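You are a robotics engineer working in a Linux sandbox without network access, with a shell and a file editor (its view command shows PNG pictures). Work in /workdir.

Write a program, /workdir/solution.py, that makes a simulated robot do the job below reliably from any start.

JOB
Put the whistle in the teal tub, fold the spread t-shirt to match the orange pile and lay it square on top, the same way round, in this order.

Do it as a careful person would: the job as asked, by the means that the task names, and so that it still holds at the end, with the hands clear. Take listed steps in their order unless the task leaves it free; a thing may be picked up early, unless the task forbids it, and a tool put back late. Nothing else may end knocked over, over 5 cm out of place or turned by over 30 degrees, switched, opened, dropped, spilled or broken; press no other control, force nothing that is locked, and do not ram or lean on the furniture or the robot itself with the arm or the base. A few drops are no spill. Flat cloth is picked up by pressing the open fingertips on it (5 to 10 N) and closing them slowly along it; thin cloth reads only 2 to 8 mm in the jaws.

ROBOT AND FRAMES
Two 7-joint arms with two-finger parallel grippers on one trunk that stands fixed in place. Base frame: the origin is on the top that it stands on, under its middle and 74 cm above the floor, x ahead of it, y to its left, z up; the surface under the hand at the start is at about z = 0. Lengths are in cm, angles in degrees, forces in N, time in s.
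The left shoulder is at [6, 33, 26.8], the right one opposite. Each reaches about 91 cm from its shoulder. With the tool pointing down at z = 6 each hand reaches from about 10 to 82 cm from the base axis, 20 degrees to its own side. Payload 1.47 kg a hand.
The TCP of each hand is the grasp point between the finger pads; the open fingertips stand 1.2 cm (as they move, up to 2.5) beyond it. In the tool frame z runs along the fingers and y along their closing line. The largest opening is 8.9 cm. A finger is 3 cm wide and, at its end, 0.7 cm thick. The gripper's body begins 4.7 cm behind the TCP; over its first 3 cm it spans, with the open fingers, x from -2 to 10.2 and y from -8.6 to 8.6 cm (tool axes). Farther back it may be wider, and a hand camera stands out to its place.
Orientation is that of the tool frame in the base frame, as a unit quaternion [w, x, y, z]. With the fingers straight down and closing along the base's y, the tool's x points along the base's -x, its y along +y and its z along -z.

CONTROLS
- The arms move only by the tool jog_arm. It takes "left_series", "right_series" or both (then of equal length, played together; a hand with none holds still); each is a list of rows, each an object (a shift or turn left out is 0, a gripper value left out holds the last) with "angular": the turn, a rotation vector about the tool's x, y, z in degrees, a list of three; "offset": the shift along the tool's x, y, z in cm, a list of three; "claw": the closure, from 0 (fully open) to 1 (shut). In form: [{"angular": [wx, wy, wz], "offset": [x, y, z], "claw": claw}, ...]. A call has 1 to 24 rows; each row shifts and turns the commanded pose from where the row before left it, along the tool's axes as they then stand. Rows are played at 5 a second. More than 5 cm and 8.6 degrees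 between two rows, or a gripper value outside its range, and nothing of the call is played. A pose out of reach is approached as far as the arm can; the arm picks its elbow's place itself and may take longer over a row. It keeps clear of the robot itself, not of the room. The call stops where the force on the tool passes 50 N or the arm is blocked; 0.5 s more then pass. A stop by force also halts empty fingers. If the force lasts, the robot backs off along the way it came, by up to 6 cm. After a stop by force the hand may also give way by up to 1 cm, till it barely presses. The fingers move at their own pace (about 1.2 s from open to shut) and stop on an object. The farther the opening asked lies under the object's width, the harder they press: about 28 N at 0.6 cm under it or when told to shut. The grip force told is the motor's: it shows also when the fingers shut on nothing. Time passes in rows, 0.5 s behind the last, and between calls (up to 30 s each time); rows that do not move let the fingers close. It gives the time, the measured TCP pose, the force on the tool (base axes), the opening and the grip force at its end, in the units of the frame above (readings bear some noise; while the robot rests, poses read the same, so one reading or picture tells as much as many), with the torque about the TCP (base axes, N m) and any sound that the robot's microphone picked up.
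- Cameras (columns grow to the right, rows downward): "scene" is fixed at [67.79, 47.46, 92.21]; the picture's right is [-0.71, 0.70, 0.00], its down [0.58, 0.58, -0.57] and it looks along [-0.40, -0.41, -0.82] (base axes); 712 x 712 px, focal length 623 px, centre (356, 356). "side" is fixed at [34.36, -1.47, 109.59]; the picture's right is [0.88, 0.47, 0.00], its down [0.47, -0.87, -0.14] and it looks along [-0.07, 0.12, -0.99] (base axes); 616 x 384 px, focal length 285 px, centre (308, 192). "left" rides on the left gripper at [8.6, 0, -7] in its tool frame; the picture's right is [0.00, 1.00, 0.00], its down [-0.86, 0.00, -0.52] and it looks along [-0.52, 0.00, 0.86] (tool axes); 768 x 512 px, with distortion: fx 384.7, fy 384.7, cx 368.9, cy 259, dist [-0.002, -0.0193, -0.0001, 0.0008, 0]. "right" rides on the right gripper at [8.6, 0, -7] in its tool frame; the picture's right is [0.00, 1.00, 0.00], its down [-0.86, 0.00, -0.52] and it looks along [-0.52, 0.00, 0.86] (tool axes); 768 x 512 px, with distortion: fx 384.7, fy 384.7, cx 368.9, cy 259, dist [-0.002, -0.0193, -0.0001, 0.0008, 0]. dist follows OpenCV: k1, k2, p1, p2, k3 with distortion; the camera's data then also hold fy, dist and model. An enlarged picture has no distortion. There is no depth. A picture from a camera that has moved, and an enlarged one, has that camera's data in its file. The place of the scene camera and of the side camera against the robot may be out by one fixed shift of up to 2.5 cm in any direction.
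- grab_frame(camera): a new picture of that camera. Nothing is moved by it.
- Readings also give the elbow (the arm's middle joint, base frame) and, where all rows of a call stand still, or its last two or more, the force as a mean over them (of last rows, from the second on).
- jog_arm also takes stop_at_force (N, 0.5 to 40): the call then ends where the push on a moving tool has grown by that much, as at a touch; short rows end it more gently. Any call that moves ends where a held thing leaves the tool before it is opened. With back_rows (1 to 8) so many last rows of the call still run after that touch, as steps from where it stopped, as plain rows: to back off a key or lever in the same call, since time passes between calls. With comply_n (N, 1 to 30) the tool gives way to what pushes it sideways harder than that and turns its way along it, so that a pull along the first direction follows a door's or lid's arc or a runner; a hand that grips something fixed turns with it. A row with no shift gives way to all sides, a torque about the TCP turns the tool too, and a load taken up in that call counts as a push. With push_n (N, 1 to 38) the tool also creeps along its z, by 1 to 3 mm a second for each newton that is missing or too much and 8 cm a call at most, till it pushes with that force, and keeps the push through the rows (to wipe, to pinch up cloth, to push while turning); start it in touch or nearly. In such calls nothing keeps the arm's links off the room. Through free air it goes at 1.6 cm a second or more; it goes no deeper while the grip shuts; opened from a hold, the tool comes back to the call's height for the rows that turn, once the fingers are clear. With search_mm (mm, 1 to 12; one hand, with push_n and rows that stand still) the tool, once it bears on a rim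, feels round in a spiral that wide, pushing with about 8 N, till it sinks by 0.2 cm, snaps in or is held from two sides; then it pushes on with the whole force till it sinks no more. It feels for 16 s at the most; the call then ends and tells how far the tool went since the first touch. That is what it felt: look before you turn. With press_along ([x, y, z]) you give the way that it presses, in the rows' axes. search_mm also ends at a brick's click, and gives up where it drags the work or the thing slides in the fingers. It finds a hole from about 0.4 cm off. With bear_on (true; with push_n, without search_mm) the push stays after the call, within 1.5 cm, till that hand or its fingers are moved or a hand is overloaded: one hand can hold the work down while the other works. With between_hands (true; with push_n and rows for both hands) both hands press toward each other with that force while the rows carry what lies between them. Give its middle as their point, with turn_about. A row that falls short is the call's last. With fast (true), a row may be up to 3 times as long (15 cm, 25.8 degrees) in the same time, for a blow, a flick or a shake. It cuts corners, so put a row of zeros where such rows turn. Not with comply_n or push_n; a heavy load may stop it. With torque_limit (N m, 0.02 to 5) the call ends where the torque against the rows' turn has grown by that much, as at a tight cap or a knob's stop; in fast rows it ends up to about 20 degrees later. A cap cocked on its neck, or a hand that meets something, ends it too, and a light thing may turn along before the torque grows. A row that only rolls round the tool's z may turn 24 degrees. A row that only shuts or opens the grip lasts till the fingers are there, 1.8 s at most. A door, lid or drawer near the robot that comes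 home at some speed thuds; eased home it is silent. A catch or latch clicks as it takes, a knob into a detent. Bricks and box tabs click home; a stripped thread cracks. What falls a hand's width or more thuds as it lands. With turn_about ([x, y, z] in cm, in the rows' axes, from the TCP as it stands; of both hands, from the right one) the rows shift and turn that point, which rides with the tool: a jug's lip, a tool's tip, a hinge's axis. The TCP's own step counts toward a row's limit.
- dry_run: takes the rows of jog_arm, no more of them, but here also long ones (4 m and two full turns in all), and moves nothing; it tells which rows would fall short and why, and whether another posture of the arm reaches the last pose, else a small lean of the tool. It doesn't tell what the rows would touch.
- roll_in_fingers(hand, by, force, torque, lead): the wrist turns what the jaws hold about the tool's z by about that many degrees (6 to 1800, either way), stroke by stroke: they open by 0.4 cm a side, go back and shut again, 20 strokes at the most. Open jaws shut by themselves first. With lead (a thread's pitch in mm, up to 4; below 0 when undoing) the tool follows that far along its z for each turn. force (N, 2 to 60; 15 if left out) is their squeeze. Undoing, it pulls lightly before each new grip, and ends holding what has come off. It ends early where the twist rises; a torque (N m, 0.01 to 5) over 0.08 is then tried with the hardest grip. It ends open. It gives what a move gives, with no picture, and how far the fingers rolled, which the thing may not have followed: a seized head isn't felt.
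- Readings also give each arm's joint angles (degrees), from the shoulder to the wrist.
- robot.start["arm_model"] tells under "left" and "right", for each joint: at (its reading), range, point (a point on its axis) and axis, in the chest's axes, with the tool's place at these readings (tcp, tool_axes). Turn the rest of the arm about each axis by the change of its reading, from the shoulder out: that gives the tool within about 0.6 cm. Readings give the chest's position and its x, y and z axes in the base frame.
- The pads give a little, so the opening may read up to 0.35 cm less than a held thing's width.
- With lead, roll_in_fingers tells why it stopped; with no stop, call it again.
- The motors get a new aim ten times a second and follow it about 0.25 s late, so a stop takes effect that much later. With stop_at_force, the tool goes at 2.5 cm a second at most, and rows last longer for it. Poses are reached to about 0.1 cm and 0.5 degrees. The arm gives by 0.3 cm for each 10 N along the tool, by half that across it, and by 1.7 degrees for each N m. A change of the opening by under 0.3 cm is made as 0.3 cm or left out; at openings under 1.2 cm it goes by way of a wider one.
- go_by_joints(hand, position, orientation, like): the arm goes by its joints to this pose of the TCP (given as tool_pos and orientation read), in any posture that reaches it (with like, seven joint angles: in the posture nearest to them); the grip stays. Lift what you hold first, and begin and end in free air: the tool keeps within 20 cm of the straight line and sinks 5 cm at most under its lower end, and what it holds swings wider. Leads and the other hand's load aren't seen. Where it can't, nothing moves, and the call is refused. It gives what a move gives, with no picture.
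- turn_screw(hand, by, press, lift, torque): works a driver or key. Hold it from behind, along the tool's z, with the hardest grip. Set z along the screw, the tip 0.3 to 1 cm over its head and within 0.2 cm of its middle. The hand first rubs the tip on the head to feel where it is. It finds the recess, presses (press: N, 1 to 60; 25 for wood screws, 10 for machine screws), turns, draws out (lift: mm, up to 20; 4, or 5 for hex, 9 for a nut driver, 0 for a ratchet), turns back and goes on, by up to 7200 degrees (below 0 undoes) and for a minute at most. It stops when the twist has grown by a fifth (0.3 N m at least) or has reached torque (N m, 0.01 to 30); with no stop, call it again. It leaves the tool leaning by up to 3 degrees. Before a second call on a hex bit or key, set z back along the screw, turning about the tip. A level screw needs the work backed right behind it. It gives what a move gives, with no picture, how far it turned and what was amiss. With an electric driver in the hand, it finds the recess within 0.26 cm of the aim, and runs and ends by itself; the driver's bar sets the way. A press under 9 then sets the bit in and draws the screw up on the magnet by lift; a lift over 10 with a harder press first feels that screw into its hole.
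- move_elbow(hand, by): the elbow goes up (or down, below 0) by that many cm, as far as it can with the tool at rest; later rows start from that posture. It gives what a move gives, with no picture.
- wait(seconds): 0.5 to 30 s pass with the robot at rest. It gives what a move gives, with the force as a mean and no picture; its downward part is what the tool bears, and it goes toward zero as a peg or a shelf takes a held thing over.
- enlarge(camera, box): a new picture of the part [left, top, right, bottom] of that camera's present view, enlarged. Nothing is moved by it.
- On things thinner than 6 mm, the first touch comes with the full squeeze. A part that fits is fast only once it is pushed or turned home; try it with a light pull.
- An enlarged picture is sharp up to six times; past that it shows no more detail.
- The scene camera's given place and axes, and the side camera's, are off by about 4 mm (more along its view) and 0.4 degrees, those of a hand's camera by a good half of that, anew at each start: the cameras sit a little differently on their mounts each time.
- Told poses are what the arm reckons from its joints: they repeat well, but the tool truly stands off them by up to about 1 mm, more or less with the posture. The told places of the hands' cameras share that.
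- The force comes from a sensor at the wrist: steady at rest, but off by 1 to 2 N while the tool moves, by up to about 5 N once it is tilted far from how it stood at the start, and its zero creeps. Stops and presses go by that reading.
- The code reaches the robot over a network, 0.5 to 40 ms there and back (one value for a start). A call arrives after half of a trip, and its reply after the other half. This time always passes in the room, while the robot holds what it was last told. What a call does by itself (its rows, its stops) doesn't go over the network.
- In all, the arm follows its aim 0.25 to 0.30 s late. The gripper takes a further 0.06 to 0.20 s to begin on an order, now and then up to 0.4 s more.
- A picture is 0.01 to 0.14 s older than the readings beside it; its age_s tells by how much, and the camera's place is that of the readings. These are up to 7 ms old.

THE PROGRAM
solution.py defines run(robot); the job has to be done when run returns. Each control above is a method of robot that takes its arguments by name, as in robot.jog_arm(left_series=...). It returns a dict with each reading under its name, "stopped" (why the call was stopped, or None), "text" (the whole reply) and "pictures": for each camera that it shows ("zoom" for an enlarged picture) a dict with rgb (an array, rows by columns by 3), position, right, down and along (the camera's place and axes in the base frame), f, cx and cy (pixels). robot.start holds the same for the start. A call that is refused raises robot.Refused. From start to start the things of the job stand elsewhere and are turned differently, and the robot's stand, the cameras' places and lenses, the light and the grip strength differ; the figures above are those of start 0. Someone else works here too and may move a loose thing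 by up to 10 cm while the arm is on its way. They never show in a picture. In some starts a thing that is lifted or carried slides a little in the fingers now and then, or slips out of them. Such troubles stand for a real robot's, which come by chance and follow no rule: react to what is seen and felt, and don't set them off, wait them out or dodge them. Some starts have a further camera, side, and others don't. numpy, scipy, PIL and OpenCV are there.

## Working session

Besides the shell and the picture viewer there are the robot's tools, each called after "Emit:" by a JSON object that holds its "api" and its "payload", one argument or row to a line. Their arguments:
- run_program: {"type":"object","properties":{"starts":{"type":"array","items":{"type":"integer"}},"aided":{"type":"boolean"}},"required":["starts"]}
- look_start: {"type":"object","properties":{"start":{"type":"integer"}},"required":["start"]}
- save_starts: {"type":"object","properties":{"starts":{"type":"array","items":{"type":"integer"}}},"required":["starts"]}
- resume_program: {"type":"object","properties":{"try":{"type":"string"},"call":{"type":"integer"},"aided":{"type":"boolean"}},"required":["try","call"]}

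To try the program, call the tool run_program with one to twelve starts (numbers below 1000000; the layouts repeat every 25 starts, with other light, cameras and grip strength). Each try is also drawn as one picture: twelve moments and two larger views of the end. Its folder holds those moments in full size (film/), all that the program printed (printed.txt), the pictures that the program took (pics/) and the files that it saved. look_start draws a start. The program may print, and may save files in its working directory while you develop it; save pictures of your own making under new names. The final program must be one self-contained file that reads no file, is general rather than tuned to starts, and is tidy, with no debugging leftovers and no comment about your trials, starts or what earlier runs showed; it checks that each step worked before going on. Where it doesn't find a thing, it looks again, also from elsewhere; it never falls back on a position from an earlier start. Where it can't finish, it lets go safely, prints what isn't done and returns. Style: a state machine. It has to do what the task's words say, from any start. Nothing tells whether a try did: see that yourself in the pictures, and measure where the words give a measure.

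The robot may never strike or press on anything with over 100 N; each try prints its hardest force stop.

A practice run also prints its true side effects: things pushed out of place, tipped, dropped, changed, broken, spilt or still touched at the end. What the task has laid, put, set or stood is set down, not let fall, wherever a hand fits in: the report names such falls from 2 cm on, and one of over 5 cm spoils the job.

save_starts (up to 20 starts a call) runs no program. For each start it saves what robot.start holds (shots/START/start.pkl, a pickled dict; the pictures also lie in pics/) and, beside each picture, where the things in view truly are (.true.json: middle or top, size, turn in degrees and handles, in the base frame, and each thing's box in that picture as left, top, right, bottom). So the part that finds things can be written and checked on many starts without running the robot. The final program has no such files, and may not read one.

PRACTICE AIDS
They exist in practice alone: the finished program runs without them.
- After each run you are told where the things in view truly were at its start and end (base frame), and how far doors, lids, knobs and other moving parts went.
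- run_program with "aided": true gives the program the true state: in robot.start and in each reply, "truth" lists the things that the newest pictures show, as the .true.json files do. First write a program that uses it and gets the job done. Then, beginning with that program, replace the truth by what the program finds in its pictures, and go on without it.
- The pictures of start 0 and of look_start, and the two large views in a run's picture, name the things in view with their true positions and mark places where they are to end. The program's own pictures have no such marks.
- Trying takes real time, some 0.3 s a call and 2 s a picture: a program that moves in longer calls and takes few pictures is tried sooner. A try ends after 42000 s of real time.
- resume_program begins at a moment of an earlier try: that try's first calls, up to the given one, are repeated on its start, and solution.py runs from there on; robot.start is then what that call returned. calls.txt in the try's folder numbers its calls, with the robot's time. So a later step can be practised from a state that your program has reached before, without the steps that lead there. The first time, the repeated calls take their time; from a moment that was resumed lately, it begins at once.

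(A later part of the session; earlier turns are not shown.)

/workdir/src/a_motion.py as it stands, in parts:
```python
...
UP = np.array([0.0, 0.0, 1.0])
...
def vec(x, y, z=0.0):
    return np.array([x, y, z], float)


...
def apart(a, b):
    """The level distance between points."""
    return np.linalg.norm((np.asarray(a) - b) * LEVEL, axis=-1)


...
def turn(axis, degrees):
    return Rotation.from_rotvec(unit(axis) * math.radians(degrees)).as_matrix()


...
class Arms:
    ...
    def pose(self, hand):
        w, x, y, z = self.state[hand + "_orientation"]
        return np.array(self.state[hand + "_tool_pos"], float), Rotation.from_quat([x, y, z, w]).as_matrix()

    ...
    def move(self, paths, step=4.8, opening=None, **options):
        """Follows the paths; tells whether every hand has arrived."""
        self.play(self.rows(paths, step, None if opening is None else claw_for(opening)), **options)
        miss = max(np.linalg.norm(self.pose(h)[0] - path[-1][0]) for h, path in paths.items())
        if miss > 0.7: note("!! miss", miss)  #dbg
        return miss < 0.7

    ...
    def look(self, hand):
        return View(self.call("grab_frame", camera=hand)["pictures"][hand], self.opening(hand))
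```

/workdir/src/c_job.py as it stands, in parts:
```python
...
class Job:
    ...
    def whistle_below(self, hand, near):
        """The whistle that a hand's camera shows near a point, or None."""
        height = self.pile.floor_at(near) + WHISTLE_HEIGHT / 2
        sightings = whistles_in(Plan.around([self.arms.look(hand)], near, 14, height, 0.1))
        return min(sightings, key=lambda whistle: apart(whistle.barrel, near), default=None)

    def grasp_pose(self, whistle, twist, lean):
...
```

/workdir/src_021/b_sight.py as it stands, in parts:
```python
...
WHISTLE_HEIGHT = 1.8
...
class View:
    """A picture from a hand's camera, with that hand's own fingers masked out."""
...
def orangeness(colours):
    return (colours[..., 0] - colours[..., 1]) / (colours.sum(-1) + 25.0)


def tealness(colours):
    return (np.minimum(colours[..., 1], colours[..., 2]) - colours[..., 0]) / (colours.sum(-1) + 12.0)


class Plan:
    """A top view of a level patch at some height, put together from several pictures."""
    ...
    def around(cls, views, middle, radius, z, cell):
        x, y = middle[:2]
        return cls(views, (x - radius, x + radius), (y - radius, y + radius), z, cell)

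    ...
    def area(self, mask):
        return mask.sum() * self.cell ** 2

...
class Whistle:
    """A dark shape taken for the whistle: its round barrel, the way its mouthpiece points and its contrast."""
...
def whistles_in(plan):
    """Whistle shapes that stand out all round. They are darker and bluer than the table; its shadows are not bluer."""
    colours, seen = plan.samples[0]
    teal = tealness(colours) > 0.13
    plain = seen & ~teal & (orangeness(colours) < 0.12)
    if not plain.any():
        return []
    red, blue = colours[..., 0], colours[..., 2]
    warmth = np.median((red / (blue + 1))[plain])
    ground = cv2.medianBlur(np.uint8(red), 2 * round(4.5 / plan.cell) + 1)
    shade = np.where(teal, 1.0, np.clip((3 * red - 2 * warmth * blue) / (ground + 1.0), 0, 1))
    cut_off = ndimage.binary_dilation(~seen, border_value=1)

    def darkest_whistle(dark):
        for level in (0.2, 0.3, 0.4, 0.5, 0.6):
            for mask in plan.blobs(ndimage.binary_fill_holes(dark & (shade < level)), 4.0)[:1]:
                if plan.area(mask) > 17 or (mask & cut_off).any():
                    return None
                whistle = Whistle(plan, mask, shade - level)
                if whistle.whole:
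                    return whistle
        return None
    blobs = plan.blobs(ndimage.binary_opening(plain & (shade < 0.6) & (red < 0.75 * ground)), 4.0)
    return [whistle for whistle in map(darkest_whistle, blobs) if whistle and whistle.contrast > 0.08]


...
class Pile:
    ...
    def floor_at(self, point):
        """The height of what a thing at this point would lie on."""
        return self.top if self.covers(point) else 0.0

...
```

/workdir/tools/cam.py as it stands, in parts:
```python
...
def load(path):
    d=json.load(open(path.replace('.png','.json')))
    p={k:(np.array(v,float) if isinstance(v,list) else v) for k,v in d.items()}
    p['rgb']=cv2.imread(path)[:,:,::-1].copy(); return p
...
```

Emit:
{"api": "run_program", "payload": {
  "starts": [700,702,704,706,707,709,713,716,718,722,723,724]
}}

```text
start 700: the program ran to its end; ended at 132 s after 95 calls; force stops 0; side effects: none; picture: runs/022_start700/film.png
truly, at the start (base frame, cm): whistle middle [51.2, -26.1, 0.9], turned -80.0 degrees; teal tub top [22.6, 46.7, 0.4], turned 73.0 degrees; orange t-shirt middle [31.9, 0.7, 0.2], its own corners (two of the hem, then the upper outer ends) [[60.1, -13.8, 0.2], [55.1, 22.3, 0.3], [15.6, 26.1, 0.3], [23.1, -28.2, 0.3]], the middle of its top edge [9.7, -2.4, 0.2], 100% lying open; folded orange t-shirt middle [45.5, 45.3, 3.1], turned 91.0 degrees; folded orange t-shirt middle [44.7, 44.8, 1.0], turned 89.0 degrees; teal tub middle [22.6, 46.7, 2.0], turned 73.0 degrees
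truly, at the end (base frame, cm): whistle middle [21.8, 46.0, 1.3], turned 70.0 degrees; teal tub top [22.7, 46.8, 0.4], turned 73.0 degrees; orange t-shirt middle [45.9, 44.7, 5.6], its own corners (two of the hem, then the upper outer ends) [[33.9, 39.9, 4.8], [34.6, 50.2, 4.8], [42.3, 39.2, 6.1], [40.1, 43.1, 5.5]], the middle of its top edge [34.0, 44.3, 4.5], 27% lying open; folded orange t-shirt middle [45.6, 45.3, 3.1], turned 91.0 degrees; folded orange t-shirt middle [44.7, 44.8, 1.0], turned 89.0 degrees; teal tub middle [22.7, 46.8, 2.0], turned 73.0 degrees

start 702: the program ran to its end; ended at 196 s after 136 calls; force stops 0; side effects: none; picture: runs/022_start702/film.png
truly, at the start (base frame, cm): whistle middle [22.9, -32.4, 0.9], turned -12.0 degrees; teal tub top [21.4, 35.6, 0.4], turned 76.0 degrees; orange t-shirt middle [34.1, 0.9, 0.2], its own corners (two of the hem, then the upper outer ends) [[61.3, -15.5, 0.2], [58.7, 20.9, 0.3], [19.5, 27.4, 0.3], [23.3, -27.3, 0.3]], the middle of its top edge [11.7, -0.6, 0.2], 100% lying open; folded orange t-shirt middle [45.5, 45.3, 3.1], turned 91.0 degrees; folded orange t-shirt middle [44.7, 44.8, 1.0], turned 89.0 degrees; teal tub middle [21.4, 35.6, 2.0], turned 76.0 degrees
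truly, at the end (base frame, cm): whistle middle [20.5, 36.1, 1.3], turned -94.0 degrees; teal tub top [21.5, 35.7, 0.4], turned 74.0 degrees; orange t-shirt middle [46.4, 44.6, 5.5], its own corners (two of the hem, then the upper outer ends) [[35.2, 36.9, 4.8], [34.3, 49.7, 4.9], [43.1, 40.8, 5.2], [40.5, 43.2, 4.7]], the middle of its top edge [34.2, 45.3, 4.3], 28% lying open; folded orange t-shirt middle [45.6, 45.3, 3.1], turned 91.0 degrees; folded orange t-shirt middle [44.7, 44.8, 1.0], turned 89.0 degrees; teal tub middle [21.5, 35.7, 2.0], turned 74.0 degrees

start 704: the program ran to its end; ended at 134 s after 95 calls; force stops 0; side effects: none; picture: runs/022_start704/film.png
truly, at the start (base frame, cm): whistle middle [41.5, -20.2, 0.9], turned 170.0 degrees; teal tub top [19.6, 35.3, 0.4], turned 93.0 degrees; orange t-shirt middle [34.1, 0.9, 0.2], its own corners (two of the hem, then the upper outer ends) [[61.3, -15.5, 0.2], [58.7, 20.9, 0.3], [19.5, 27.4, 0.3], [23.3, -27.3, 0.3]], the middle of its top edge [11.7, -0.6, 0.2], 100% lying open; folded orange t-shirt middle [45.5, 45.3, 3.1], turned 91.0 degrees; folded orange t-shirt middle [44.7, 44.8, 1.0], turned 89.0 degrees; teal tub middle [19.6, 35.3, 2.0], turned 93.0 degrees
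truly, at the end (base frame, cm): whistle middle [19.7, 34.8, 1.3], turned 145.0 degrees; teal tub top [19.7, 35.2, 0.4], turned 94.0 degrees; orange t-shirt middle [46.1, 44.9, 5.7], its own corners (two of the hem, then the upper outer ends) [[34.5, 41.4, 4.7], [34.8, 53.1, 4.9], [42.2, 40.1, 6.5], [41.7, 43.5, 4.9]], the middle of its top edge [34.1, 44.5, 4.3], 27% lying open; folded orange t-shirt middle [45.6, 45.3, 3.1], turned 91.0 degrees; folded orange t-shirt middle [44.7, 44.8, 1.0], turned 89.0 degrees; teal tub middle [19.7, 35.2, 2.0], turned 94.0 degrees

start 706: the program ran to its end; ended at 260 s after 184 calls; force stops 0; side effects: none; picture: runs/022_start706/film.png
truly, at the start (base frame, cm): whistle middle [40.4, -38.8, 0.9], turned -112.0 degrees; teal tub top [18.1, 48.2, 0.4], turned 126.0 degrees; orange t-shirt middle [30.1, -4.0, 0.2], its own corners (two of the hem, then the upper outer ends) [[57.3, -20.4, 0.2], [54.7, 16.0, 0.3], [15.5, 22.5, 0.3], [19.4, -32.2, 0.3]], the middle of its top edge [7.8, -5.5, 0.2], 100% lying open; folded orange t-shirt middle [45.5, 45.3, 3.1], turned 91.0 degrees; folded orange t-shirt middle [44.7, 44.8, 1.0], turned 89.0 degrees; teal tub middle [18.1, 48.2, 2.0], turned 126.0 degrees
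truly, at the end (base frame, cm): whistle middle [40.4, -38.8, 0.9], turned -112.0 degrees; teal tub top [18.1, 48.2, 0.4], turned 126.0 degrees; orange t-shirt middle [30.1, -4.0, 0.2], its own corners (two of the hem, then the upper outer ends) [[57.3, -20.4, 0.2], [54.7, 16.0, 0.3], [15.5, 22.5, 0.3], [19.4, -32.2, 0.3]], the middle of its top edge [7.8, -5.5, 0.2], 100% lying open; teal tub middle [18.1, 48.2, 2.0], turned 126.0 degrees
Stopped in FIND_WHISTLE: FIND_WHISTLE does not succeed.
Not done: the whistle is not in the tub.
Not done: the t-shirt does not lie folded on the pile.

start 707: the program ran to its end; ended at 141 s after 93 calls; force stops 0; side effects: none; picture: runs/022_start707/film.png
truly, at the start (base frame, cm): whistle middle [39.6, -29.4, 0.9], turned -129.0 degrees; teal tub top [19.0, 48.1, 0.4], turned 108.0 degrees; orange t-shirt middle [32.6, 6.3, 0.2], its own corners (two of the hem, then the upper outer ends) [[60.1, -9.5, 0.2], [56.8, 26.8, 0.3], [17.5, 32.5, 0.3], [22.5, -22.2, 0.3]], the middle of its top edge [10.3, 4.3, 0.2], 100% lying open; folded orange t-shirt middle [45.5, 55.3, 3.1], turned 91.0 degrees; folded orange t-shirt middle [44.7, 54.8, 1.0], turned 89.0 degrees; teal tub middle [19.0, 48.1, 2.0], turned 108.0 degrees
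truly, at the end (base frame, cm): whistle middle [19.2, 47.7, 1.3], turned 116.0 degrees; teal tub top [19.0, 48.1, 0.4], turned 108.0 degrees; orange t-shirt middle [46.3, 55.3, 5.5], its own corners (two of the hem, then the upper outer ends) [[34.7, 48.2, 4.7], [35.1, 59.1, 5.0], [42.6, 51.6, 5.9], [40.7, 53.8, 5.0]], the middle of its top edge [34.1, 56.1, 4.4], 28% lying open; folded orange t-shirt middle [45.6, 55.3, 3.1], turned 91.0 degrees; folded orange t-shirt middle [44.7, 54.8, 1.0], turned 89.0 degrees; teal tub middle [19.0, 48.1, 2.0], turned 108.0 degrees

start 709: the program ran to its end; ended at 171 s after 116 calls; force stops 0; side effects: none; picture: runs/022_start709/film.png
truly, at the start (base frame, cm): whistle middle [31.8, -31.1, 0.9], turned 133.0 degrees; teal tub top [22.6, 34.9, 0.4], turned 90.0 degrees; orange t-shirt middle [30.0, 2.1, 0.2], its own corners (two of the hem, then the upper outer ends) [[56.4, -15.5, 0.2], [55.5, 21.0, 0.3], [16.7, 29.1, 0.9], [18.0, -25.7, 0.3]], the middle of its top edge [7.6, 1.5, 0.2], 100% lying open; folded orange t-shirt middle [45.5, 45.3, 3.1], turned 91.0 degrees; folded orange t-shirt middle [44.7, 44.8, 1.0], turned 89.0 degrees; teal tub middle [22.6, 34.9, 2.0], turned 90.0 degrees
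truly, at the end (base frame, cm): whistle middle [21.8, 38.2, 1.3], turned -71.0 degrees; teal tub top [23.1, 37.7, 0.4], turned 97.0 degrees; orange t-shirt middle [46.4, 44.8, 5.8], its own corners (two of the hem, then the upper outer ends) [[36.0, 37.3, 4.7], [37.8, 46.7, 5.4], [41.8, 43.0, 6.3], [42.1, 47.1, 5.6]], the middle of its top edge [34.1, 45.3, 4.3], 27% lying open; folded orange t-shirt middle [45.5, 45.3, 3.1], turned 91.0 degrees; folded orange t-shirt middle [44.7, 44.8, 1.0], turned 89.0 degrees; teal tub middle [23.1, 37.7, 2.0], turned 97.0 degrees

start 713: the program ran to its end; ended at 158 s after 112 calls; force stops 0; side effects: none; picture: runs/022_start713/film.png
truly, at the start (base frame, cm): whistle middle [36.5, -38.6, 0.9], turned -19.0 degrees; teal tub top [22.0, 32.2, 0.4], turned 85.0 degrees; orange t-shirt middle [35.4, -7.3, 0.2], its own corners (two of the hem, then the upper outer ends) [[61.9, -24.8, 0.2], [60.8, 11.7, 0.3], [21.9, 19.7, 0.3], [23.5, -35.1, 0.3]], the middle of its top edge [13.0, -8.0, 0.2], 100% lying open; folded orange t-shirt middle [45.5, 35.3, 3.1], turned 91.0 degrees; folded orange t-shirt middle [44.7, 34.8, 1.0], turned 89.0 degrees; teal tub middle [22.0, 32.2, 2.0], turned 85.0 degrees
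truly, at the end (base frame, cm): whistle middle [20.6, 32.2, 1.3], turned -78.0 degrees; teal tub top [21.9, 32.2, 0.4], turned 84.0 degrees; orange t-shirt middle [46.0, 35.6, 5.7], its own corners (two of the hem, then the upper outer ends) [[34.4, 30.1, 4.6], [34.8, 40.1, 4.7], [40.4, 36.6, 6.3], [41.9, 39.6, 6.4]], the middle of its top edge [33.9, 35.6, 4.3], 26% lying open; folded orange t-shirt middle [45.5, 35.3, 3.1], turned 91.0 degrees; folded orange t-shirt middle [44.7, 34.8, 1.0], turned 89.0 degrees; teal tub middle [21.9, 32.2, 2.0], turned 84.0 degrees

start 716: the program ran to its end; ended at 150 s after 108 calls; force stops 0; side effects: none; picture: runs/022_start716/film.png
truly, at the start (base frame, cm): whistle middle [37.8, 27.3, 0.9], turned -135.0 degrees; teal tub top [39.6, -58.1, 0.4], turned -77.0 degrees; orange t-shirt middle [31.4, -6.7, 0.2], its own corners (two of the hem, then the upper outer ends) [[5.2, 11.1, 0.2], [5.7, -25.3, 0.3], [44.5, -33.9, 0.3], [43.7, 21.0, 0.3]], the middle of its top edge [53.8, -6.3, 0.2], 100% lying open; teal tub middle [39.6, -58.1, 2.0], turned -77.0 degrees; folded orange t-shirt middle [14.5, -55.3, 3.1], turned -89.0 degrees; folded orange t-shirt middle [15.3, -54.8, 1.0], turned -91.0 degrees
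truly, at the end (base frame, cm): whistle middle [40.1, -58.5, 1.3], turned 115.0 degrees; teal tub top [39.6, -58.1, 0.4], turned -77.0 degrees; orange t-shirt middle [13.8, -54.2, 5.1], its own corners (two of the hem, then the upper outer ends) [[23.9, -48.4, 5.2], [25.4, -59.5, 4.9], [18.6, -51.0, 5.3], [20.5, -53.5, 4.8]], the middle of its top edge [25.8, -55.8, 4.2], 29% lying open; folded orange t-shirt middle [13.2, -56.2, 3.1], turned -90.0 degrees; folded orange t-shirt middle [14.9, -55.2, 1.0], turned -92.0 degrees

start 718: the program ran to its end; ended at 143 s after 94 calls; force stops 0; side effects: none; picture: runs/022_start718/film.png
truly, at the start (base frame, cm): whistle middle [32.4, -18.5, 0.9], turned -122.0 degrees; teal tub top [15.7, 46.0, 0.4], turned 105.0 degrees; orange t-shirt middle [35.1, 9.0, 0.2], its own corners (two of the hem, then the upper outer ends) [[62.8, -6.5, 0.2], [59.1, 29.8, 0.3], [19.7, 35.0, 0.3], [25.3, -19.6, 0.3]], the middle of its top edge [12.8, 6.7, 0.2], 100% lying open; folded orange t-shirt middle [45.5, 55.3, 3.1], turned 91.0 degrees; folded orange t-shirt middle [44.7, 54.8, 1.0], turned 89.0 degrees; teal tub middle [15.7, 46.0, 2.0], turned 105.0 degrees
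truly, at the end (base frame, cm): whistle middle [15.5, 45.9, 1.3], turned 110.0 degrees; teal tub top [15.7, 46.0, 0.4], turned 105.0 degrees; orange t-shirt middle [46.2, 54.6, 5.4], its own corners (two of the hem, then the upper outer ends) [[34.6, 47.7, 5.0], [35.9, 58.7, 5.4], [40.1, 51.1, 6.2], [40.5, 50.4, 4.6]], the middle of its top edge [34.5, 55.5, 5.2], 27% lying open; folded orange t-shirt middle [45.6, 55.3, 3.1], turned 91.0 degrees; folded orange t-shirt middle [44.7, 54.8, 1.0], turned 89.0 degrees; teal tub middle [15.7, 46.0, 2.0], turned 105.0 degrees

start 722: the program ran to its end; ended at 169 s after 112 calls; force stops 0; side effects: none; picture: runs/022_start722/film.png
truly, at the start (base frame, cm): whistle middle [21.5, -28.8, 0.9], turned -116.0 degrees; teal tub top [21.0, 49.7, 0.4], turned 104.0 degrees; orange t-shirt middle [33.4, 5.7, 0.2], its own corners (two of the hem, then the upper outer ends) [[60.3, -11.2, 0.2], [58.4, 25.3, 0.3], [19.4, 32.5, 0.3], [22.1, -22.3, 0.3]], the middle of its top edge [11.0, 4.6, 0.2], 100% lying open; folded orange t-shirt middle [45.5, 55.3, 3.1], turned 91.0 degrees; folded orange t-shirt middle [44.7, 54.8, 1.0], turned 89.0 degrees; teal tub middle [21.0, 49.7, 2.0], turned 104.0 degrees
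truly, at the end (base frame, cm): whistle middle [20.6, 49.6, 1.3], turned 99.0 degrees; teal tub top [21.1, 49.7, 0.4], turned 104.0 degrees; orange t-shirt middle [45.9, 54.7, 5.5], its own corners (two of the hem, then the upper outer ends) [[34.0, 46.8, 5.1], [34.9, 58.2, 5.0], [41.5, 50.5, 6.2], [40.2, 52.2, 5.2]], the middle of its top edge [34.4, 55.1, 4.3], 28% lying open; folded orange t-shirt middle [45.6, 55.3, 3.1], turned 91.0 degrees; folded orange t-shirt middle [44.7, 54.8, 1.0], turned 89.0 degrees; teal tub middle [21.1, 49.7, 2.0], turned 104.0 degrees

start 723: the program ran to its end; ended at 144 s after 98 calls; force stops 0; side effects: none; picture: runs/022_start723/film.png
truly, at the start (base frame, cm): whistle middle [26.8, -28.4, 0.9], turned -151.0 degrees; teal tub top [18.2, 58.1, 0.4], turned 99.0 degrees; orange t-shirt middle [36.1, 11.1, 0.2], its own corners (two of the hem, then the upper outer ends) [[64.2, -3.8, 0.2], [59.6, 32.4, 0.3], [20.1, 36.7, 0.3], [27.0, -17.7, 0.3]], the middle of its top edge [13.9, 8.3, 0.2], 100% lying open; folded orange t-shirt middle [45.5, 55.3, 3.1], turned 91.0 degrees; folded orange t-shirt middle [44.7, 54.8, 1.0], turned 89.0 degrees; teal tub middle [18.2, 58.1, 2.0], turned 99.0 degrees
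truly, at the end (base frame, cm): whistle middle [18.2, 58.7, 1.3], turned -83.0 degrees; teal tub top [18.2, 58.2, 0.4], turned 99.0 degrees; orange t-shirt middle [45.9, 55.1, 5.5], its own corners (two of the hem, then the upper outer ends) [[35.1, 50.4, 4.8], [35.9, 56.5, 5.4], [40.1, 50.9, 5.6], [38.7, 54.3, 5.7]], the middle of its top edge [34.1, 56.3, 4.3], 29% lying open; folded orange t-shirt middle [45.6, 55.3, 3.1], turned 91.0 degrees; folded orange t-shirt middle [44.7, 54.8, 1.0], turned 89.0 degrees; teal tub middle [18.2, 58.2, 2.0], turned 99.0 degrees

start 724: the program ran to its end; ended at 167 s after 113 calls; force stops 0; side effects: none; picture: runs/022_start724/film.png
truly, at the start (base frame, cm): whistle middle [11.9, -18.5, 0.9], turned -73.0 degrees; teal tub top [13.7, 54.1, 0.4], turned 60.0 degrees; orange t-shirt middle [33.6, 9.0, 0.2], its own corners (two of the hem, then the upper outer ends) [[58.7, -10.3, 0.2], [60.3, 26.1, 0.3], [22.1, 37.0, 0.3], [19.7, -17.8, 0.3]], the middle of its top edge [11.2, 10.0, 0.2], 100% lying open; folded orange t-shirt middle [45.5, 55.3, 3.1], turned 91.0 degrees; folded orange t-shirt middle [44.7, 54.8, 1.0], turned 89.0 degrees; teal tub middle [13.7, 54.1, 2.0], turned 60.0 degrees
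truly, at the end (base frame, cm): whistle middle [14.0, 54.0, 1.3], turned 75.0 degrees; teal tub top [13.8, 54.2, 0.4], turned 60.0 degrees; orange t-shirt middle [45.7, 55.2, 5.5], its own corners (two of the hem, then the upper outer ends) [[33.7, 49.6, 5.0], [34.4, 59.3, 5.4], [42.2, 52.9, 5.5], [40.1, 54.8, 5.0]], the middle of its top edge [33.9, 55.4, 4.6], 26% lying open; folded orange t-shirt middle [45.6, 55.3, 3.1], turned 91.0 degrees; folded orange t-shirt middle [44.7, 54.8, 1.0], turned 89.0 degrees; teal tub middle [13.8, 54.2, 2.0], turned 60.0 degrees
```

```bash
cd /workdir && cp solution.py final_022.py; python3 tools/meas.py 022; python3 tools/judge.py 022 700 702 704 707 709 713 716 718 722 723 724; cut -c1-170 runs/022_start706/calls.txt | head -70; ls runs/022_start706/pics | head -40
```

```text
700 max 21.5 mid 20.9 fold 20.1 len 25.5 | in 0.9 out -0.9 near 1.2 far -0.2 |  
702 max 22.4 mid 21.2 fold 19.9 len 25.5 | in 1.6 out -0.7 near 0.3 far 0.8 |  
704 max 21.2 mid 20.9 fold 20.3 len 25.4 | in 0.5 out -0.8 near 0.9 far 0.1 |  
706 no top view
707 max 22.6 mid 21.5 fold 20.1 len 26.3 | in 0.6 out 0.5 near 1.0 far 1.0 |  
709 max 22.0 mid 21.1 fold 20.3 len 26.0 | in 0.9 out -0.4 near 0.6 far 1.0 |  
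713 max 20.8 mid 20.1 fold 20.1 len 25.7 | in -0.7 out -0.0 near 1.1 far 0.3 |  
716 max 24.0 mid 23.5 fold 20.9 len 25.6 | in 2.5 out -0.0 near 0.8 far 0.4 |  
718 max 21.8 mid 21.1 fold 19.5 len 24.6 | in 1.2 out -0.9 near -0.4 far 0.6 |  
722 max 21.8 mid 21.2 fold 20.3 len 24.9 | in 0.4 out -0.2 near 0.3 far 0.2 |  
723 max 23.8 mid 22.4 fold 20.1 len 25.7 | in 1.4 out 0.8 near 0.4 far 1.0 |  
724 max 19.8 mid 19.4 fold 19.2 len 25.0 | in -0.6 out -1.1 near 1.1 far -0.4 |  
022 mean [21.97 21.22 20.08 25.48  0.8  -0.33  0.66  0.42] max [24.  23.5 20.9 26.3  2.5  0.8  1.2  1. ]
1 4.3 s go_by_joints
2 8.2 s go_by_joints
3 10.2 s jog_arm
4 10.2 s grab_frame
5 10.2 s grab_frame
6 12.5 s go_by_joints
7 12.5 s grab_frame
8 13.5 s jog_arm
9 13.5 s grab_frame
10 15.8 s go_by_joints
11 15.8 s grab_frame
12 15.9 s grab_frame
13 18.9 s go_by_joints
14 20.5 s go_by_joints
15 20.5 s grab_frame
16 20.6 s grab_frame
17 23.6 s go_by_joints
18 25.1 s go_by_joints
19 25.1 s dry_run
20 26.4 s jog_arm
21 26.4 s grab_frame
22 28.6 s go_by_joints
23 31.0 s go_by_joints
24 32.3 s jog_arm
25 32.4 s grab_frame
26 32.4 s grab_frame
27 35.4 s go_by_joints
28 37.1 s go_by_joints
29 37.1 s grab_frame
30 37.1 s grab_frame
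31 41.6 s go_by_joints
32 43.6 s go_by_joints
33 43.6 s grab_frame
34 43.6 s grab_frame
35 47.4 s go_by_joints
36 50.0 s go_by_joints
37 50.0 s dry_run
38 51.4 s jog_arm
39 51.4 s grab_frame
40 53.7 s go_by_joints
41 56.1 s go_by_joints
42 57.4 s jog_arm
43 57.4 s grab_frame
44 57.5 s grab_frame
45 60.6 s go_by_joints
46 62.3 s go_by_joints
47 62.3 s grab_frame
48 62.3 s grab_frame
49 66.7 s go_by_joints
50 68.5 s go_by_joints
51 68.6 s grab_frame
52 68.6 s grab_frame
53 72.4 s go_by_joints
54 75.0 s go_by_joints
55 75.0 s dry_run
56 76.4 s jog_arm
57 76.4 s grab_frame
58 78.7 s go_by_joints
59 81.1 s go_by_joints
60 82.4 s jog_arm
61 82.4 s grab_frame
62 82.5 s grab_frame
63 85.2 s go_by_joints
64 87.0 s go_by_joints
65 87.0 s grab_frame
66 87.0 s grab_frame
67 91.5 s go_by_joints
68 94.2 s go_by_joints
69 94.2 s grab_frame
70 94.2 s grab_frame
000_left.json
000_left.png
000_right.json
000_right.png
000_scene.json
000_scene.png
000_side.json
000_side.png
005_left.json
005_left.png
006_right.json
006_right.png
008_left.json
008_left.png
011_left.json
011_left.png
013_left.json
013_left.png
014_right.json
014_right.png
018_left.json
018_left.png
019_right.json
019_right.png
025_right.json
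025_right.png
030_left.json
030_left.png
031_right.json
031_right.png
035_left.json
035_left.png
036_right.json
036_right.png
040_left.json
040_left.png
041_right.json
041_right.png
047_right.json
047_right.png
```

View /workdir/view/j.png

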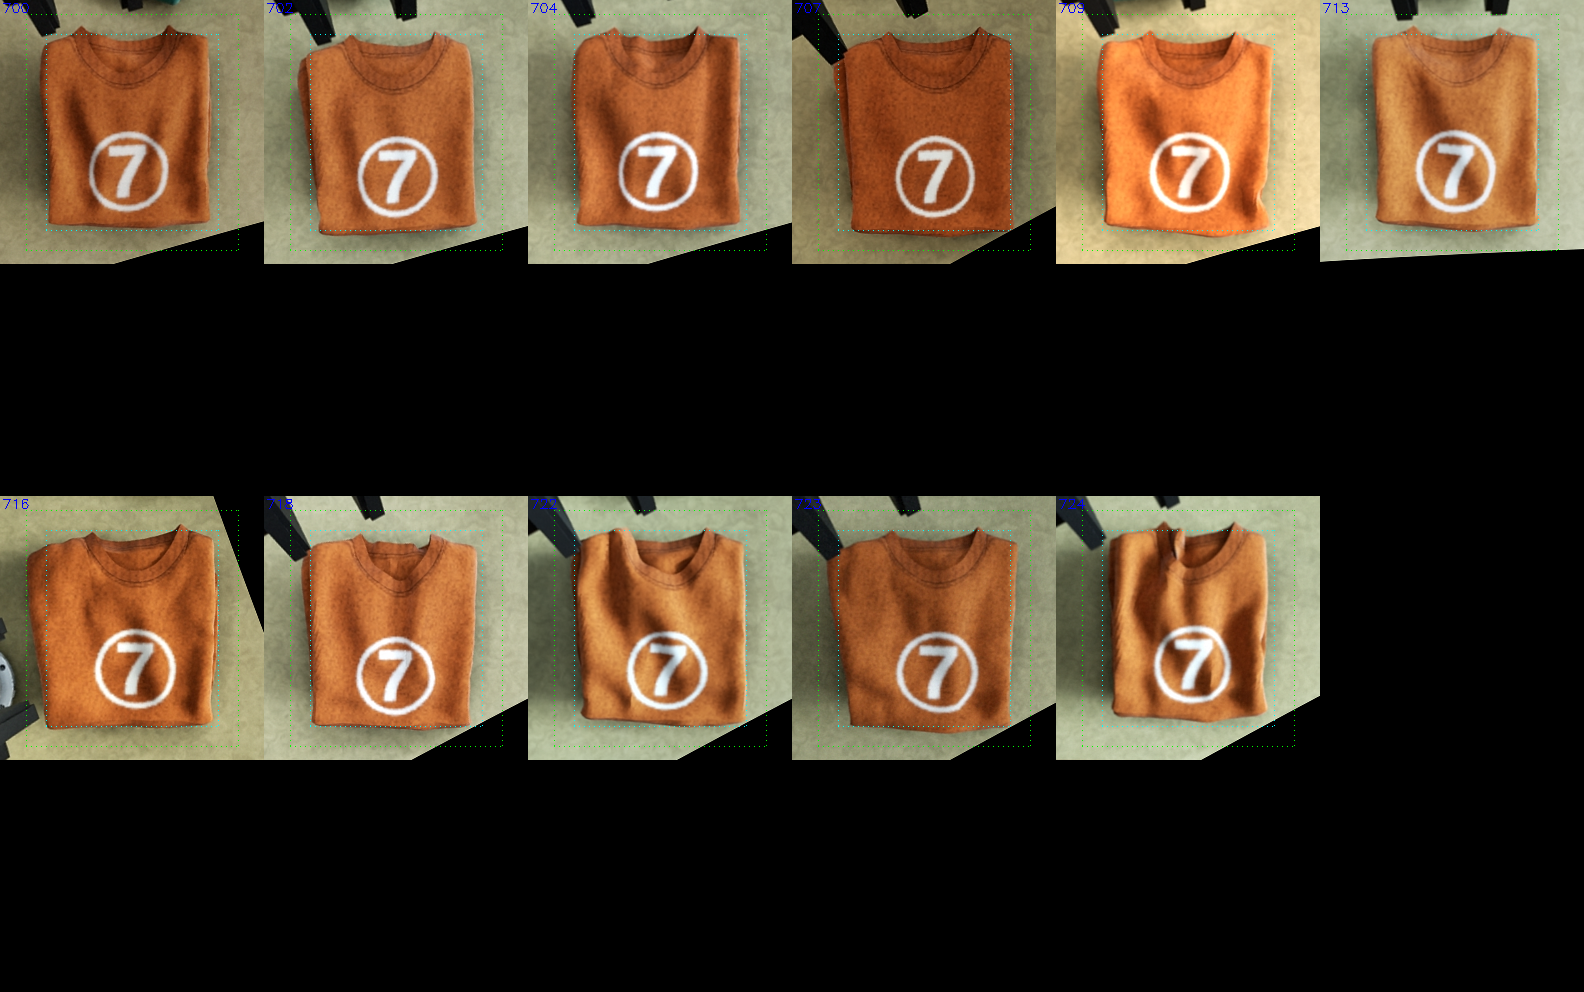

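```bash
cd /workdir && cat tools/wdet.py | head -50; python3 - <<'E'
import cv2,numpy as np
d='runs/022_start706/pics/'
ims=[cv2.imread(d+f) for f in ('014_right.png','019_right.png','025_right.png','047_right.png')]
cv2.imwrite('view/a.png',np.vstack([np.hstack(ims[:2]),np.hstack(ims[2:])]))
E
```

```text
import sys
LIB=1
exec(open('/workdir/tools/wclose.py').read())
if os.path.exists('/tmp/newdet.py'): exec(open('/tmp/newdet.py').read())
import multiprocessing as mp, __main__
R_=pickle.load(open('/tmp/wsurv.pkl','rb'))
def sv(c):
    name,L,low,fs=c[:4]; out=[]
    good=lambda p: (math.dist(p,W[L])<3 if not low else (math.dist(p,W[L])<11 and L!=16) or (29<p[0]<44 and abs(p[1])<24)) and low<=2
    for f in fs:
        for w in whistles_in(Plan.of_table([View(load(f),0.0)],0.9,0.15)): out.append((name,bool(good(w.barrel[:2])),w.barrel[:2],[w.contrast,w.box.length,w.box.width]))
    return name,out
def cl(c):
    n,f,m,yaw=c; v=View(load(f),4.0); ws=whistles_in(Plan.around([v],m,14,0.9,0.1))
    if not ws: return n,None
    F=Frame(m,yaw); w=min(ws,key=lambda w:apart(w.barrel,m)); return n,[*F.local(w.barrel),wrap(bearing(w.mouth)-yaw),len(ws),*[w.contrast,w.box.length,w.box.width]]
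for f in (sv,cl): setattr(__main__,f.__name__,f); f.__module__='__main__'
np.set_printoptions(linewidth=200,suppress=True,precision=2)
with mp.Pool(2) as p:
    C=p.map(cl,list(closes())); E=np.array([e for n,e in C if e is not None and abs(e[0]+1.35)<2 and abs(e[1])<2])
    print('close none',[n for n,e in C if e is None],'far',[(n,np.round(e[:3],1)) for n,e in C if e is not None and not(abs(e[0]+1.35)<2 and abs(e[1])<2)])
    print('mean',E.mean(0),'\nmin ',E.min(0),'\nmax ',E.max(0))
    S=p.map(sv,[r for r in R_ if (r[2]<=2 and not(r[0].startswith('009') and r[2])) or r[0].startswith('015_513')])
pickle.dump(S,open('/tmp/wdet.pkl','wb'))
print('missed',[n for n,o in S if not any(x[1] for x in o)])
for g in (True,False):
    A=np.array([x[3] for n,o in S for x in o if x[1]==g]); print(g,len(A))
    if A.size: print(np.percentile(A,[0,5,50,95,100],axis=0))
```

View /workdir/view/a.png

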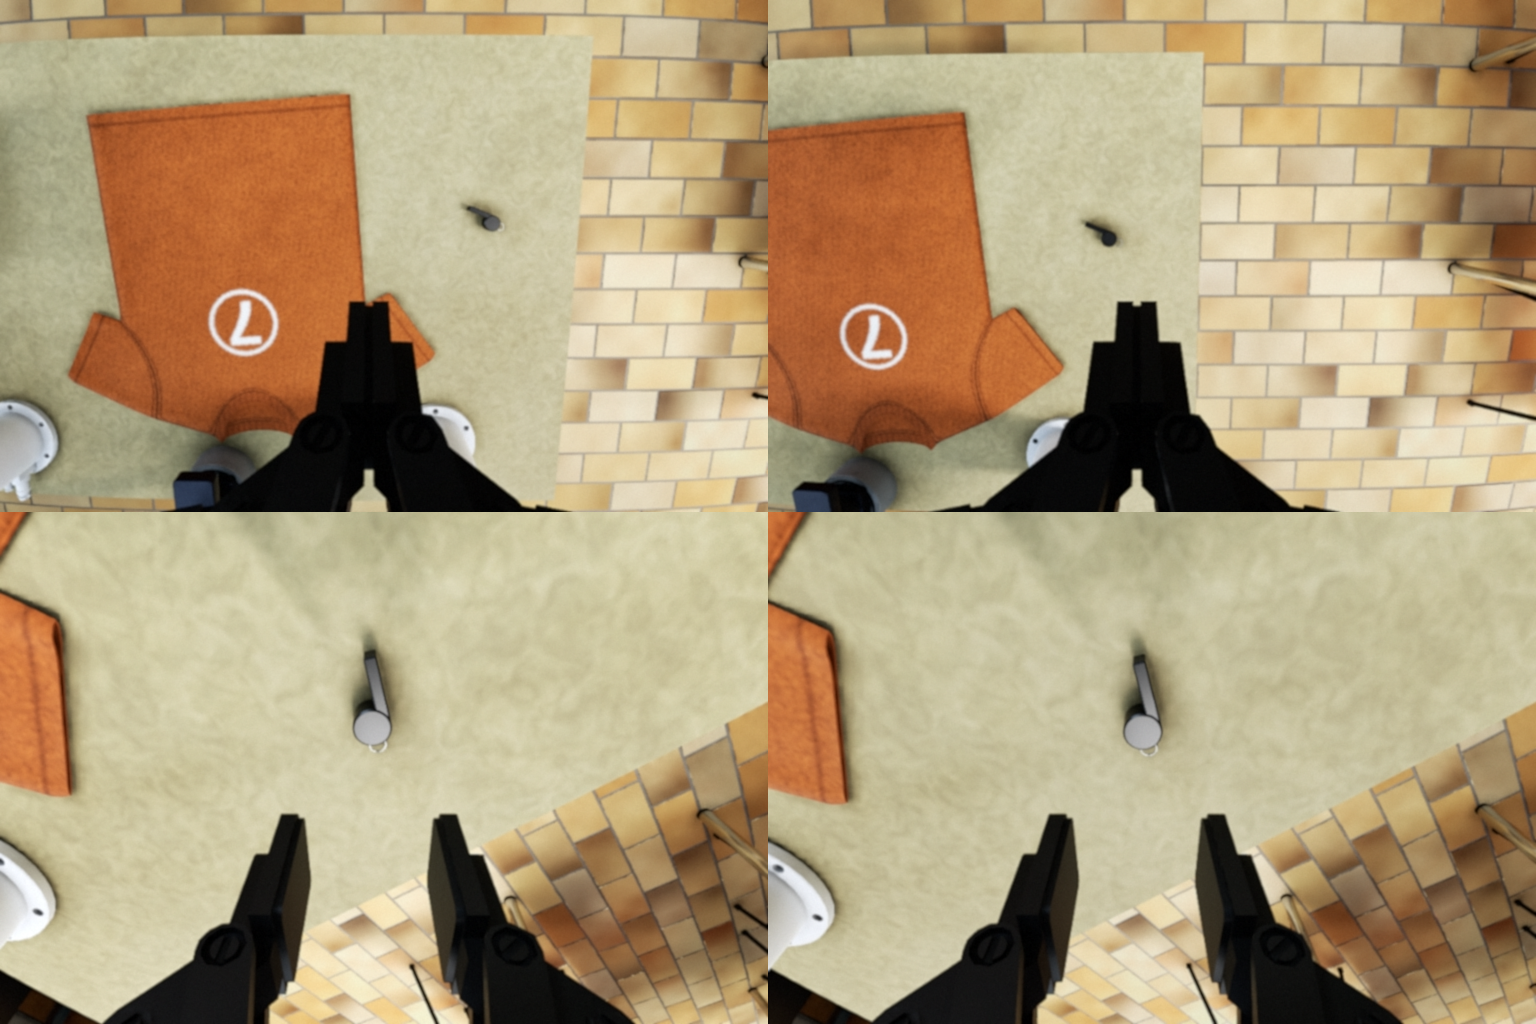

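```bash
cd /workdir && cat tools/wclose.py; cat tools/otest.py | head -30; ls /tmp/wsurv.pkl /tmp/newdet.py; cat > /tmp/g.py <<'E'
import sys
__name__='t'
exec(open('/workdir/tools/otest.py').read().split("if __name__")[0])
v=View(load('/workdir/runs/022_start706/pics/025_right.png'),4.0)
plan=Plan.around([v],vec(40.4,-38.8),14,0.9,0.1)
colours, seen = plan.samples[0]
teal = tealness(colours) > 0.13
plain = seen & ~teal & (orangeness(colours) < 0.12)
red, blue = colours[..., 0], colours[..., 2]
warmth = np.median((red / (blue + 1))[plain])
ground = cv2.medianBlur(np.uint8(red), 2 * round(4.5 / plan.cell) + 1)
shade = np.where(teal, 1.0, np.clip((3 * red - 2 * warmth * blue) / (ground + 1.0), 0, 1))
print(warmth)
sl=np.s_[90:190,90:190]
ims=[colours[sl][:,:,::-1],np.dstack([shade[sl]*255]*3),np.dstack([np.clip(red/ground,0,1)[sl]*255]*3),np.dstack([(plain & (shade < 0.6) & (red < 0.75 * ground))[sl]*255]*3)]
cv2.imwrite('/workdir/view/a.png',cv2.resize(np.hstack(ims).astype(np.uint8),None,fx=3,fy=3,interpolation=cv2.INTER_NEAREST))
print(whistles_in(plan))
E
python3 /tmp/g.py
```

```text
"""close looks at the whistle (first pick, unmoved): patches + truth"""
import sys
sys.argv=sys.argv[:1]
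exec(open('/workdir/tools/wsurv.py').read())
def true_w(L):
    for c in ('scene','side','left','right'):
        f=f'/workdir/shots/{L}/pics/000_{c}.true.json'
        if os.path.exists(f):
            d=json.load(open(f))
            for x in (d['things'] if isinstance(d,dict) else d):
                if x['name']=='whistle': return vec(*x['centre'][:2]),x['yaw']+180
def closes():
    for d in sorted(glob.glob('/workdir/runs/0[0-9][0-9]_start*')):
        if int(d.split('/')[-1][:3])<8: continue
        L=int(d.split('start')[1].split('_')[0])%25; c,yaw=true_w(L)
        for f in sorted(glob.glob(d+'/pics/*.json')):
            if '/000_' in f or not('left' in f or 'right' in f): continue
            j=json.load(open(f))
            if j['position'][2]<30:
                if apart(j['position'],c)<25: yield d.split('/')[-1].replace('_start','_'),f.replace('.json','.png'),c,yaw
                break
if __name__=='t' and not globals().get('LIB'):
    A=[]
    for n,f,c,yaw in closes():
        v=View(load(f),4.0); col,s=Plan.around([v],c,4.5,0.9,0.1).samples[0]; col=col[:90,:90]
        g=col.sum(-1); A.append((np.percentile(g[g<0.6*np.median(g)],60)/np.median(g) if (g<0.6*np.median(g)).any() else 0,n,col))
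    A.sort(key=lambda a:-a[0]); print(len(A))
    T=[]
    for _,n,col in A[:24]:
        im=cv2.resize(np.uint8(col)[:,:,::-1],(180,180)); cv2.putText(im,n,(2,12),0,.4,(0,0,255),1)
        ground=np.median(col.reshape(-1,3),0); r=col/ground; f=r[...,0]-2*(r[...,2]-r[...,0])
        T.append(np.vstack([im,cv2.resize(np.uint8(np.clip(f,0,1)*255),(180,180))[...,None].repeat(3,2)]))
    cv2.imwrite('/workdir/view/a.png',np.vstack([np.hstack(T[i:i+8]) for i in (0,8,16)]))
import sys,glob,pickle,os
sys.path.insert(0,'/workdir/tools'); os.chdir('/tmp')
exec(open('/workdir/solution.py').read())
from cam import load
class R:
    start=pickle.load(open('/workdir/shots/0/start.pkl','rb'))
def note(*a): print(*[round(float(x),2) if isinstance(x,(float,np.floating)) else x.round(2).tolist() if isinstance(x,np.ndarray) else x for x in a])
def mkjob(s,run='009'):
    j=Job(R); f=sorted(glob.glob(f'/workdir/runs/{run}_start{s}/pics/*.png')); f=[x for x in f if '/000_' not in x and 'scene' not in x]
    sv=[View(load(x),0.0) for x in f[:2]]; piles=j.look_at_cloth(sv); near=j.table.middle(piles[0]); j.shirt=Shirt(j.table,j.cloth); j.frame=j.shirt.frame
    j.outer,j.inner=HANDS if near[1]>0 else HANDS[::-1]; j.pile=Pile([View(load(x),0.0) for x in f[2:4]],near,j.shirt.frame.u); j.strip_half=10.1; j.tub=locate_tub(sv)
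    return j,f
if __name__=='__main__':
  for s in (1,20,21,23,9,16):
    j,f=mkjob(s); print('==',s)
    for T in (INNER_TILTS,INNER_TILTS+((65,25),),INNER_TILTS+((65,30),),INNER_TILTS+((70,30),)):
        old=INNER_TILTS; INNER_TILTS=T
        try: j.plan_laying()
        except Trouble as e: print(e)
        INNER_TILTS=old
    k=sorted(glob.glob(f'/workdir/runs/009_start{s}/s_*_over_scene.jpg'))
    calls=[x for x in sorted(glob.glob(f'/workdir/runs/009_start{s}/pics/*_{j.outer}.png'))]
    for x in calls:
        p=load(x)
        if 36<p['position'][2]<42: print(x[-14:],j.pile.follow(View(p,0.7)))
/tmp/wsurv.pkl
1.2446413
[<t.Whistle object at 0x7fa8ce3c2d50>]ls: cannot access '/tmp/newdet.py': No such file or directory
```

View /workdir/view/a.png

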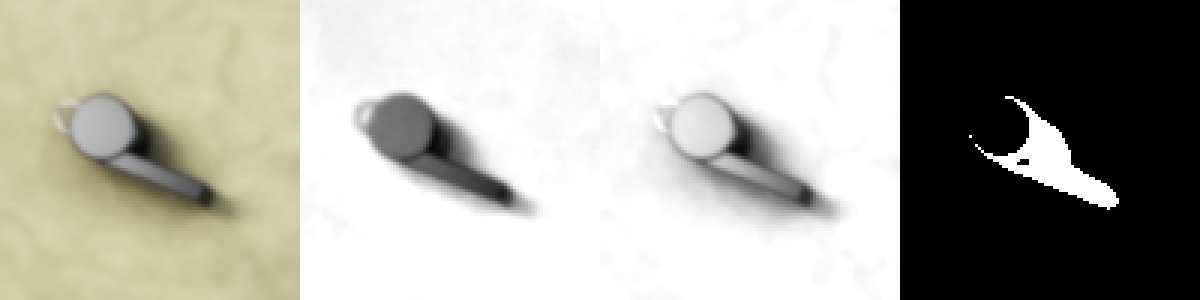

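```bash
cd /workdir && cat tools/wsurv.py | head -30; echo BASE; time python3 tools/wdet.py; cat > /tmp/newdet.py <<'E'
def whistles_in(plan):
    colours, seen = plan.samples[0]
    teal = tealness(colours) > 0.13
    plain = seen & ~teal & (orangeness(colours) < 0.12)
    if not plain.any():
        return []
    red, blue = colours[..., 0], colours[..., 2]
    warmth = np.median((red / (blue + 1))[plain])
    ground = cv2.medianBlur(np.uint8(red), 2 * round(4.5 / plan.cell) + 1)
    shade = np.where(teal, 1.0, np.clip((3 * red - 2 * warmth * blue) / (ground + 1.0), 0, 1))
    cut_off = ndimage.binary_dilation(~seen, border_value=1)

    def darkest_whistle(dark):
        for level in (0.2, 0.3, 0.4, 0.5, 0.6):
            for mask in plan.blobs(ndimage.binary_fill_holes(dark & (shade < level)), 4.0)[:1]:
                if plan.area(mask) > 17 or (mask & cut_off).any():
                    return None
                whistle = Whistle(plan, mask, shade - level)
                if whistle.whole:
                    return whistle
        return None
    blobs = plan.blobs(ndimage.binary_opening(plain & (shade < 0.6) & (red < ground)), 4.0)
    blobs = [blob for blob in blobs if plan.area(blob & (red < 0.75 * ground)) > 2.0]
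    return [whistle for whistle in map(darkest_whistle, blobs) if whistle and whistle.contrast > 0.08]
E
echo NEW; python3 tools/wdet.py
```

```text
"""survey pairs of all runs: misses / false sightings of the whistle"""
import sys,glob,json
ARG=sys.argv[1:]; sys.argv=sys.argv[:1]
__name__='t'
exec(open('/workdir/tools/otest.py').read().split("if __name__")[0])
W={0:(51.2,-26.1),1:(28.8,-39.4),2:(22.9,-32.4),3:(49.8,-34.1),4:(41.5,-20.2),5:(47.3,-29.2),6:(40.4,-38.8),7:(39.6,-29.3),8:(33,-37.2),9:(31.8,-31.1),10:(41.6,-30.4),11:(39,-24.7),12:(19.2,-30.1),13:(36.5,-38.6),14:(30.9,-31.8),15:(55.1,-31.3),16:(37.8,27.3),17:(43.6,-24.4),18:(32.4,-18.5),19:(48.3,-39.6),20:(37.7,-31.5),21:(47.5,-23.7),22:(21.5,-28.8),23:(26.8,-28.4),24:(11.9,-18.5)}
def pairs(pat='0[01][0-9]_start*'):
    for d in sorted(glob.glob('/workdir/runs/'+pat)):
        if int(d.split('/')[-1][:3])<8: continue
        L=int(d.split('start')[1].split('_')[0])%25
        fs=sorted(f for f in glob.glob(d+'/pics/*.json') if '/000_' not in f and ('left' in f or 'right' in f))
        P=[np.array(json.load(open(f))['position']) for f in fs]
        A=[np.array(json.load(open(f))['along']) for f in fs]
        low=0; n=0
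        for i in range(len(fs)-1):
            if P[i][2]<30:
                low+=1
                if np.sign(P[i][1])==(-1 if L==16 else 1) and P[i][0]<32 and abs(P[i][1])>27: break
            if 'left' in fs[i] and 'right' in fs[i+1] and P[i][2]>50 and P[i+1][2]>50 and abs(P[i][1]+P[i+1][1])<2:
                n+=1
                if n>1: yield d.split('/')[-1].replace('_start','_')+':'+fs[i].split('/')[-1][:3],L,low,[f.replace('.json','.png') for f in fs[i:i+2]]
def one(c):
    name,L,low,fs=c
    V=[View(load(f),0.0) for f in fs]
    return name,L,low,fs,[w.barrel[:2].round(1).tolist() for w in locate_whistles(V)],[[w.barrel[:2].round(1).tolist() for w in whistles_in(Plan.of_table([v],0.9,0.15))] for v in V]
if ARG:
    import multiprocessing as mp, types
    import __main__; __main__.one=one; one.__module__='__main__'
    with mp.Pool(6) as p: R_=p.map(one,list(pairs()))
    pickle.dump(R_,open('/tmp/wsurv.pkl','wb'))
BASE
close none [] far []
mean [ -1.27  -0.04 -12.93   1.     0.49   5.15   2.1 ] 
min  [ -1.84  -0.51 -14.27   1.     0.16   4.5    1.9 ] 
max  [-0.1   0.48  1.08  1.    0.67  6.11  2.31]
missed ['015_513:064', '015_513:084', '015_513:103']
True 175
[[0.12 4.3  1.65]
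 [0.27 4.46 1.74]
 [0.44 4.8  2.  ]
 [0.56 5.85 2.98]
 [0.62 6.15 3.42]]
False 12
[[0.09 4.25 1.98]
 [0.09 4.27 1.99]
 [0.13 4.98 2.45]
 [0.47 7.4  3.4 ]
 [0.8  7.5  3.51]]
NEW
close none [] far []
mean [ -1.3   -0.04 -13.05   1.     0.49   5.16   2.1 ] 
min  [ -1.84  -0.5  -14.27   1.     0.3    4.8    1.9 ] 
max  [ -0.54   0.48 -11.13   1.     0.67   6.11   2.28]
missed ['015_513:064', '015_513:084', '015_513:103']
True 175
[[0.12 4.3  1.65]
 [0.27 4.46 1.74]
 [0.44 4.8  2.  ]
 [0.56 5.85 2.94]
 [0.62 6.15 3.42]]
False 6
[[0.09 4.57 2.1 ]
 [0.09 4.59 2.11]
 [0.15 6.06 2.45]
 [0.65 7.41 3.15]
 [0.8  7.5  3.31]]
real	1m57.170s
user	3m23.032s
sys	0m18.791s
```

```bash
cd /workdir && python3 - <<'E'
def rep(a,b):
    global s
    assert s.count(a)==1,(a,s.count(a))
    s=s.replace(a,b)
p='src/b_sight.py'; s=open(p).read()
rep('''    blobs = plan.blobs(ndimage.binary_opening(plain & (shade < 0.6) & (red < 0.75 * ground)), 4.0)
''','''    blobs = plan.blobs(ndimage.binary_opening(plain & (shade < 0.6) & (red < ground)), 4.0)
    blobs = [blob for blob in blobs if plan.area(blob & (red < 0.75 * ground)) > 2.0]
''')
open(p,'w').write(s)
p='src/c_job.py'; s=open(p).read()
rep('''        """The whistle that a hand's camera shows near a point, or None."""
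        height = self.pile.floor_at(near) + WHISTLE_HEIGHT / 2
        sightings = whistles_in(Plan.around([self.arms.look(hand)], near, 14, height, 0.1))
        return min(sightings, key=lambda whistle: apart(whistle.barrel, near), default=None)
''','''        """The whistle that a hand's camera shows near a point, or None. The camera swings round out of a glare."""
        arms, above = self.arms, self.arms.pose(hand)
        height = self.pile.floor_at(near) + WHISTLE_HEIGHT / 2
        for swing in (0, 50, -50):
            if swing:
                arms.move({hand: [(above[0] + 3 * UP, turn(UP, swing) @ above[1])]})
            sightings = whistles_in(Plan.around([arms.look(hand)], near, 14, height, 0.1))
            if sightings:
                break
        if swing:
            arms.move({hand: [above]})
        return min(sightings, key=lambda whistle: apart(whistle.barrel, near), default=None)
''')
open(p,'w').write(s)
E
rm /tmp/newdet.py; ls runs/022_start724/film; ls runs/022_start724/pics | tail -14
```

```text
00_0s.png
01_13s.png
02_31s.png
03_43s.png
04_55s.png
05_74s.png
06_88s.png
07_107s.png
08_119s.png
09_133s.png
10_158s.png
11_167s.png
088_left.json
088_left.png
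105_left.json
105_left.png
106_right.json
106_right.png
111_left.json
111_left.png
122_left.json
122_left.png
135_left.json
135_left.png
138_left.json
138_left.png
```

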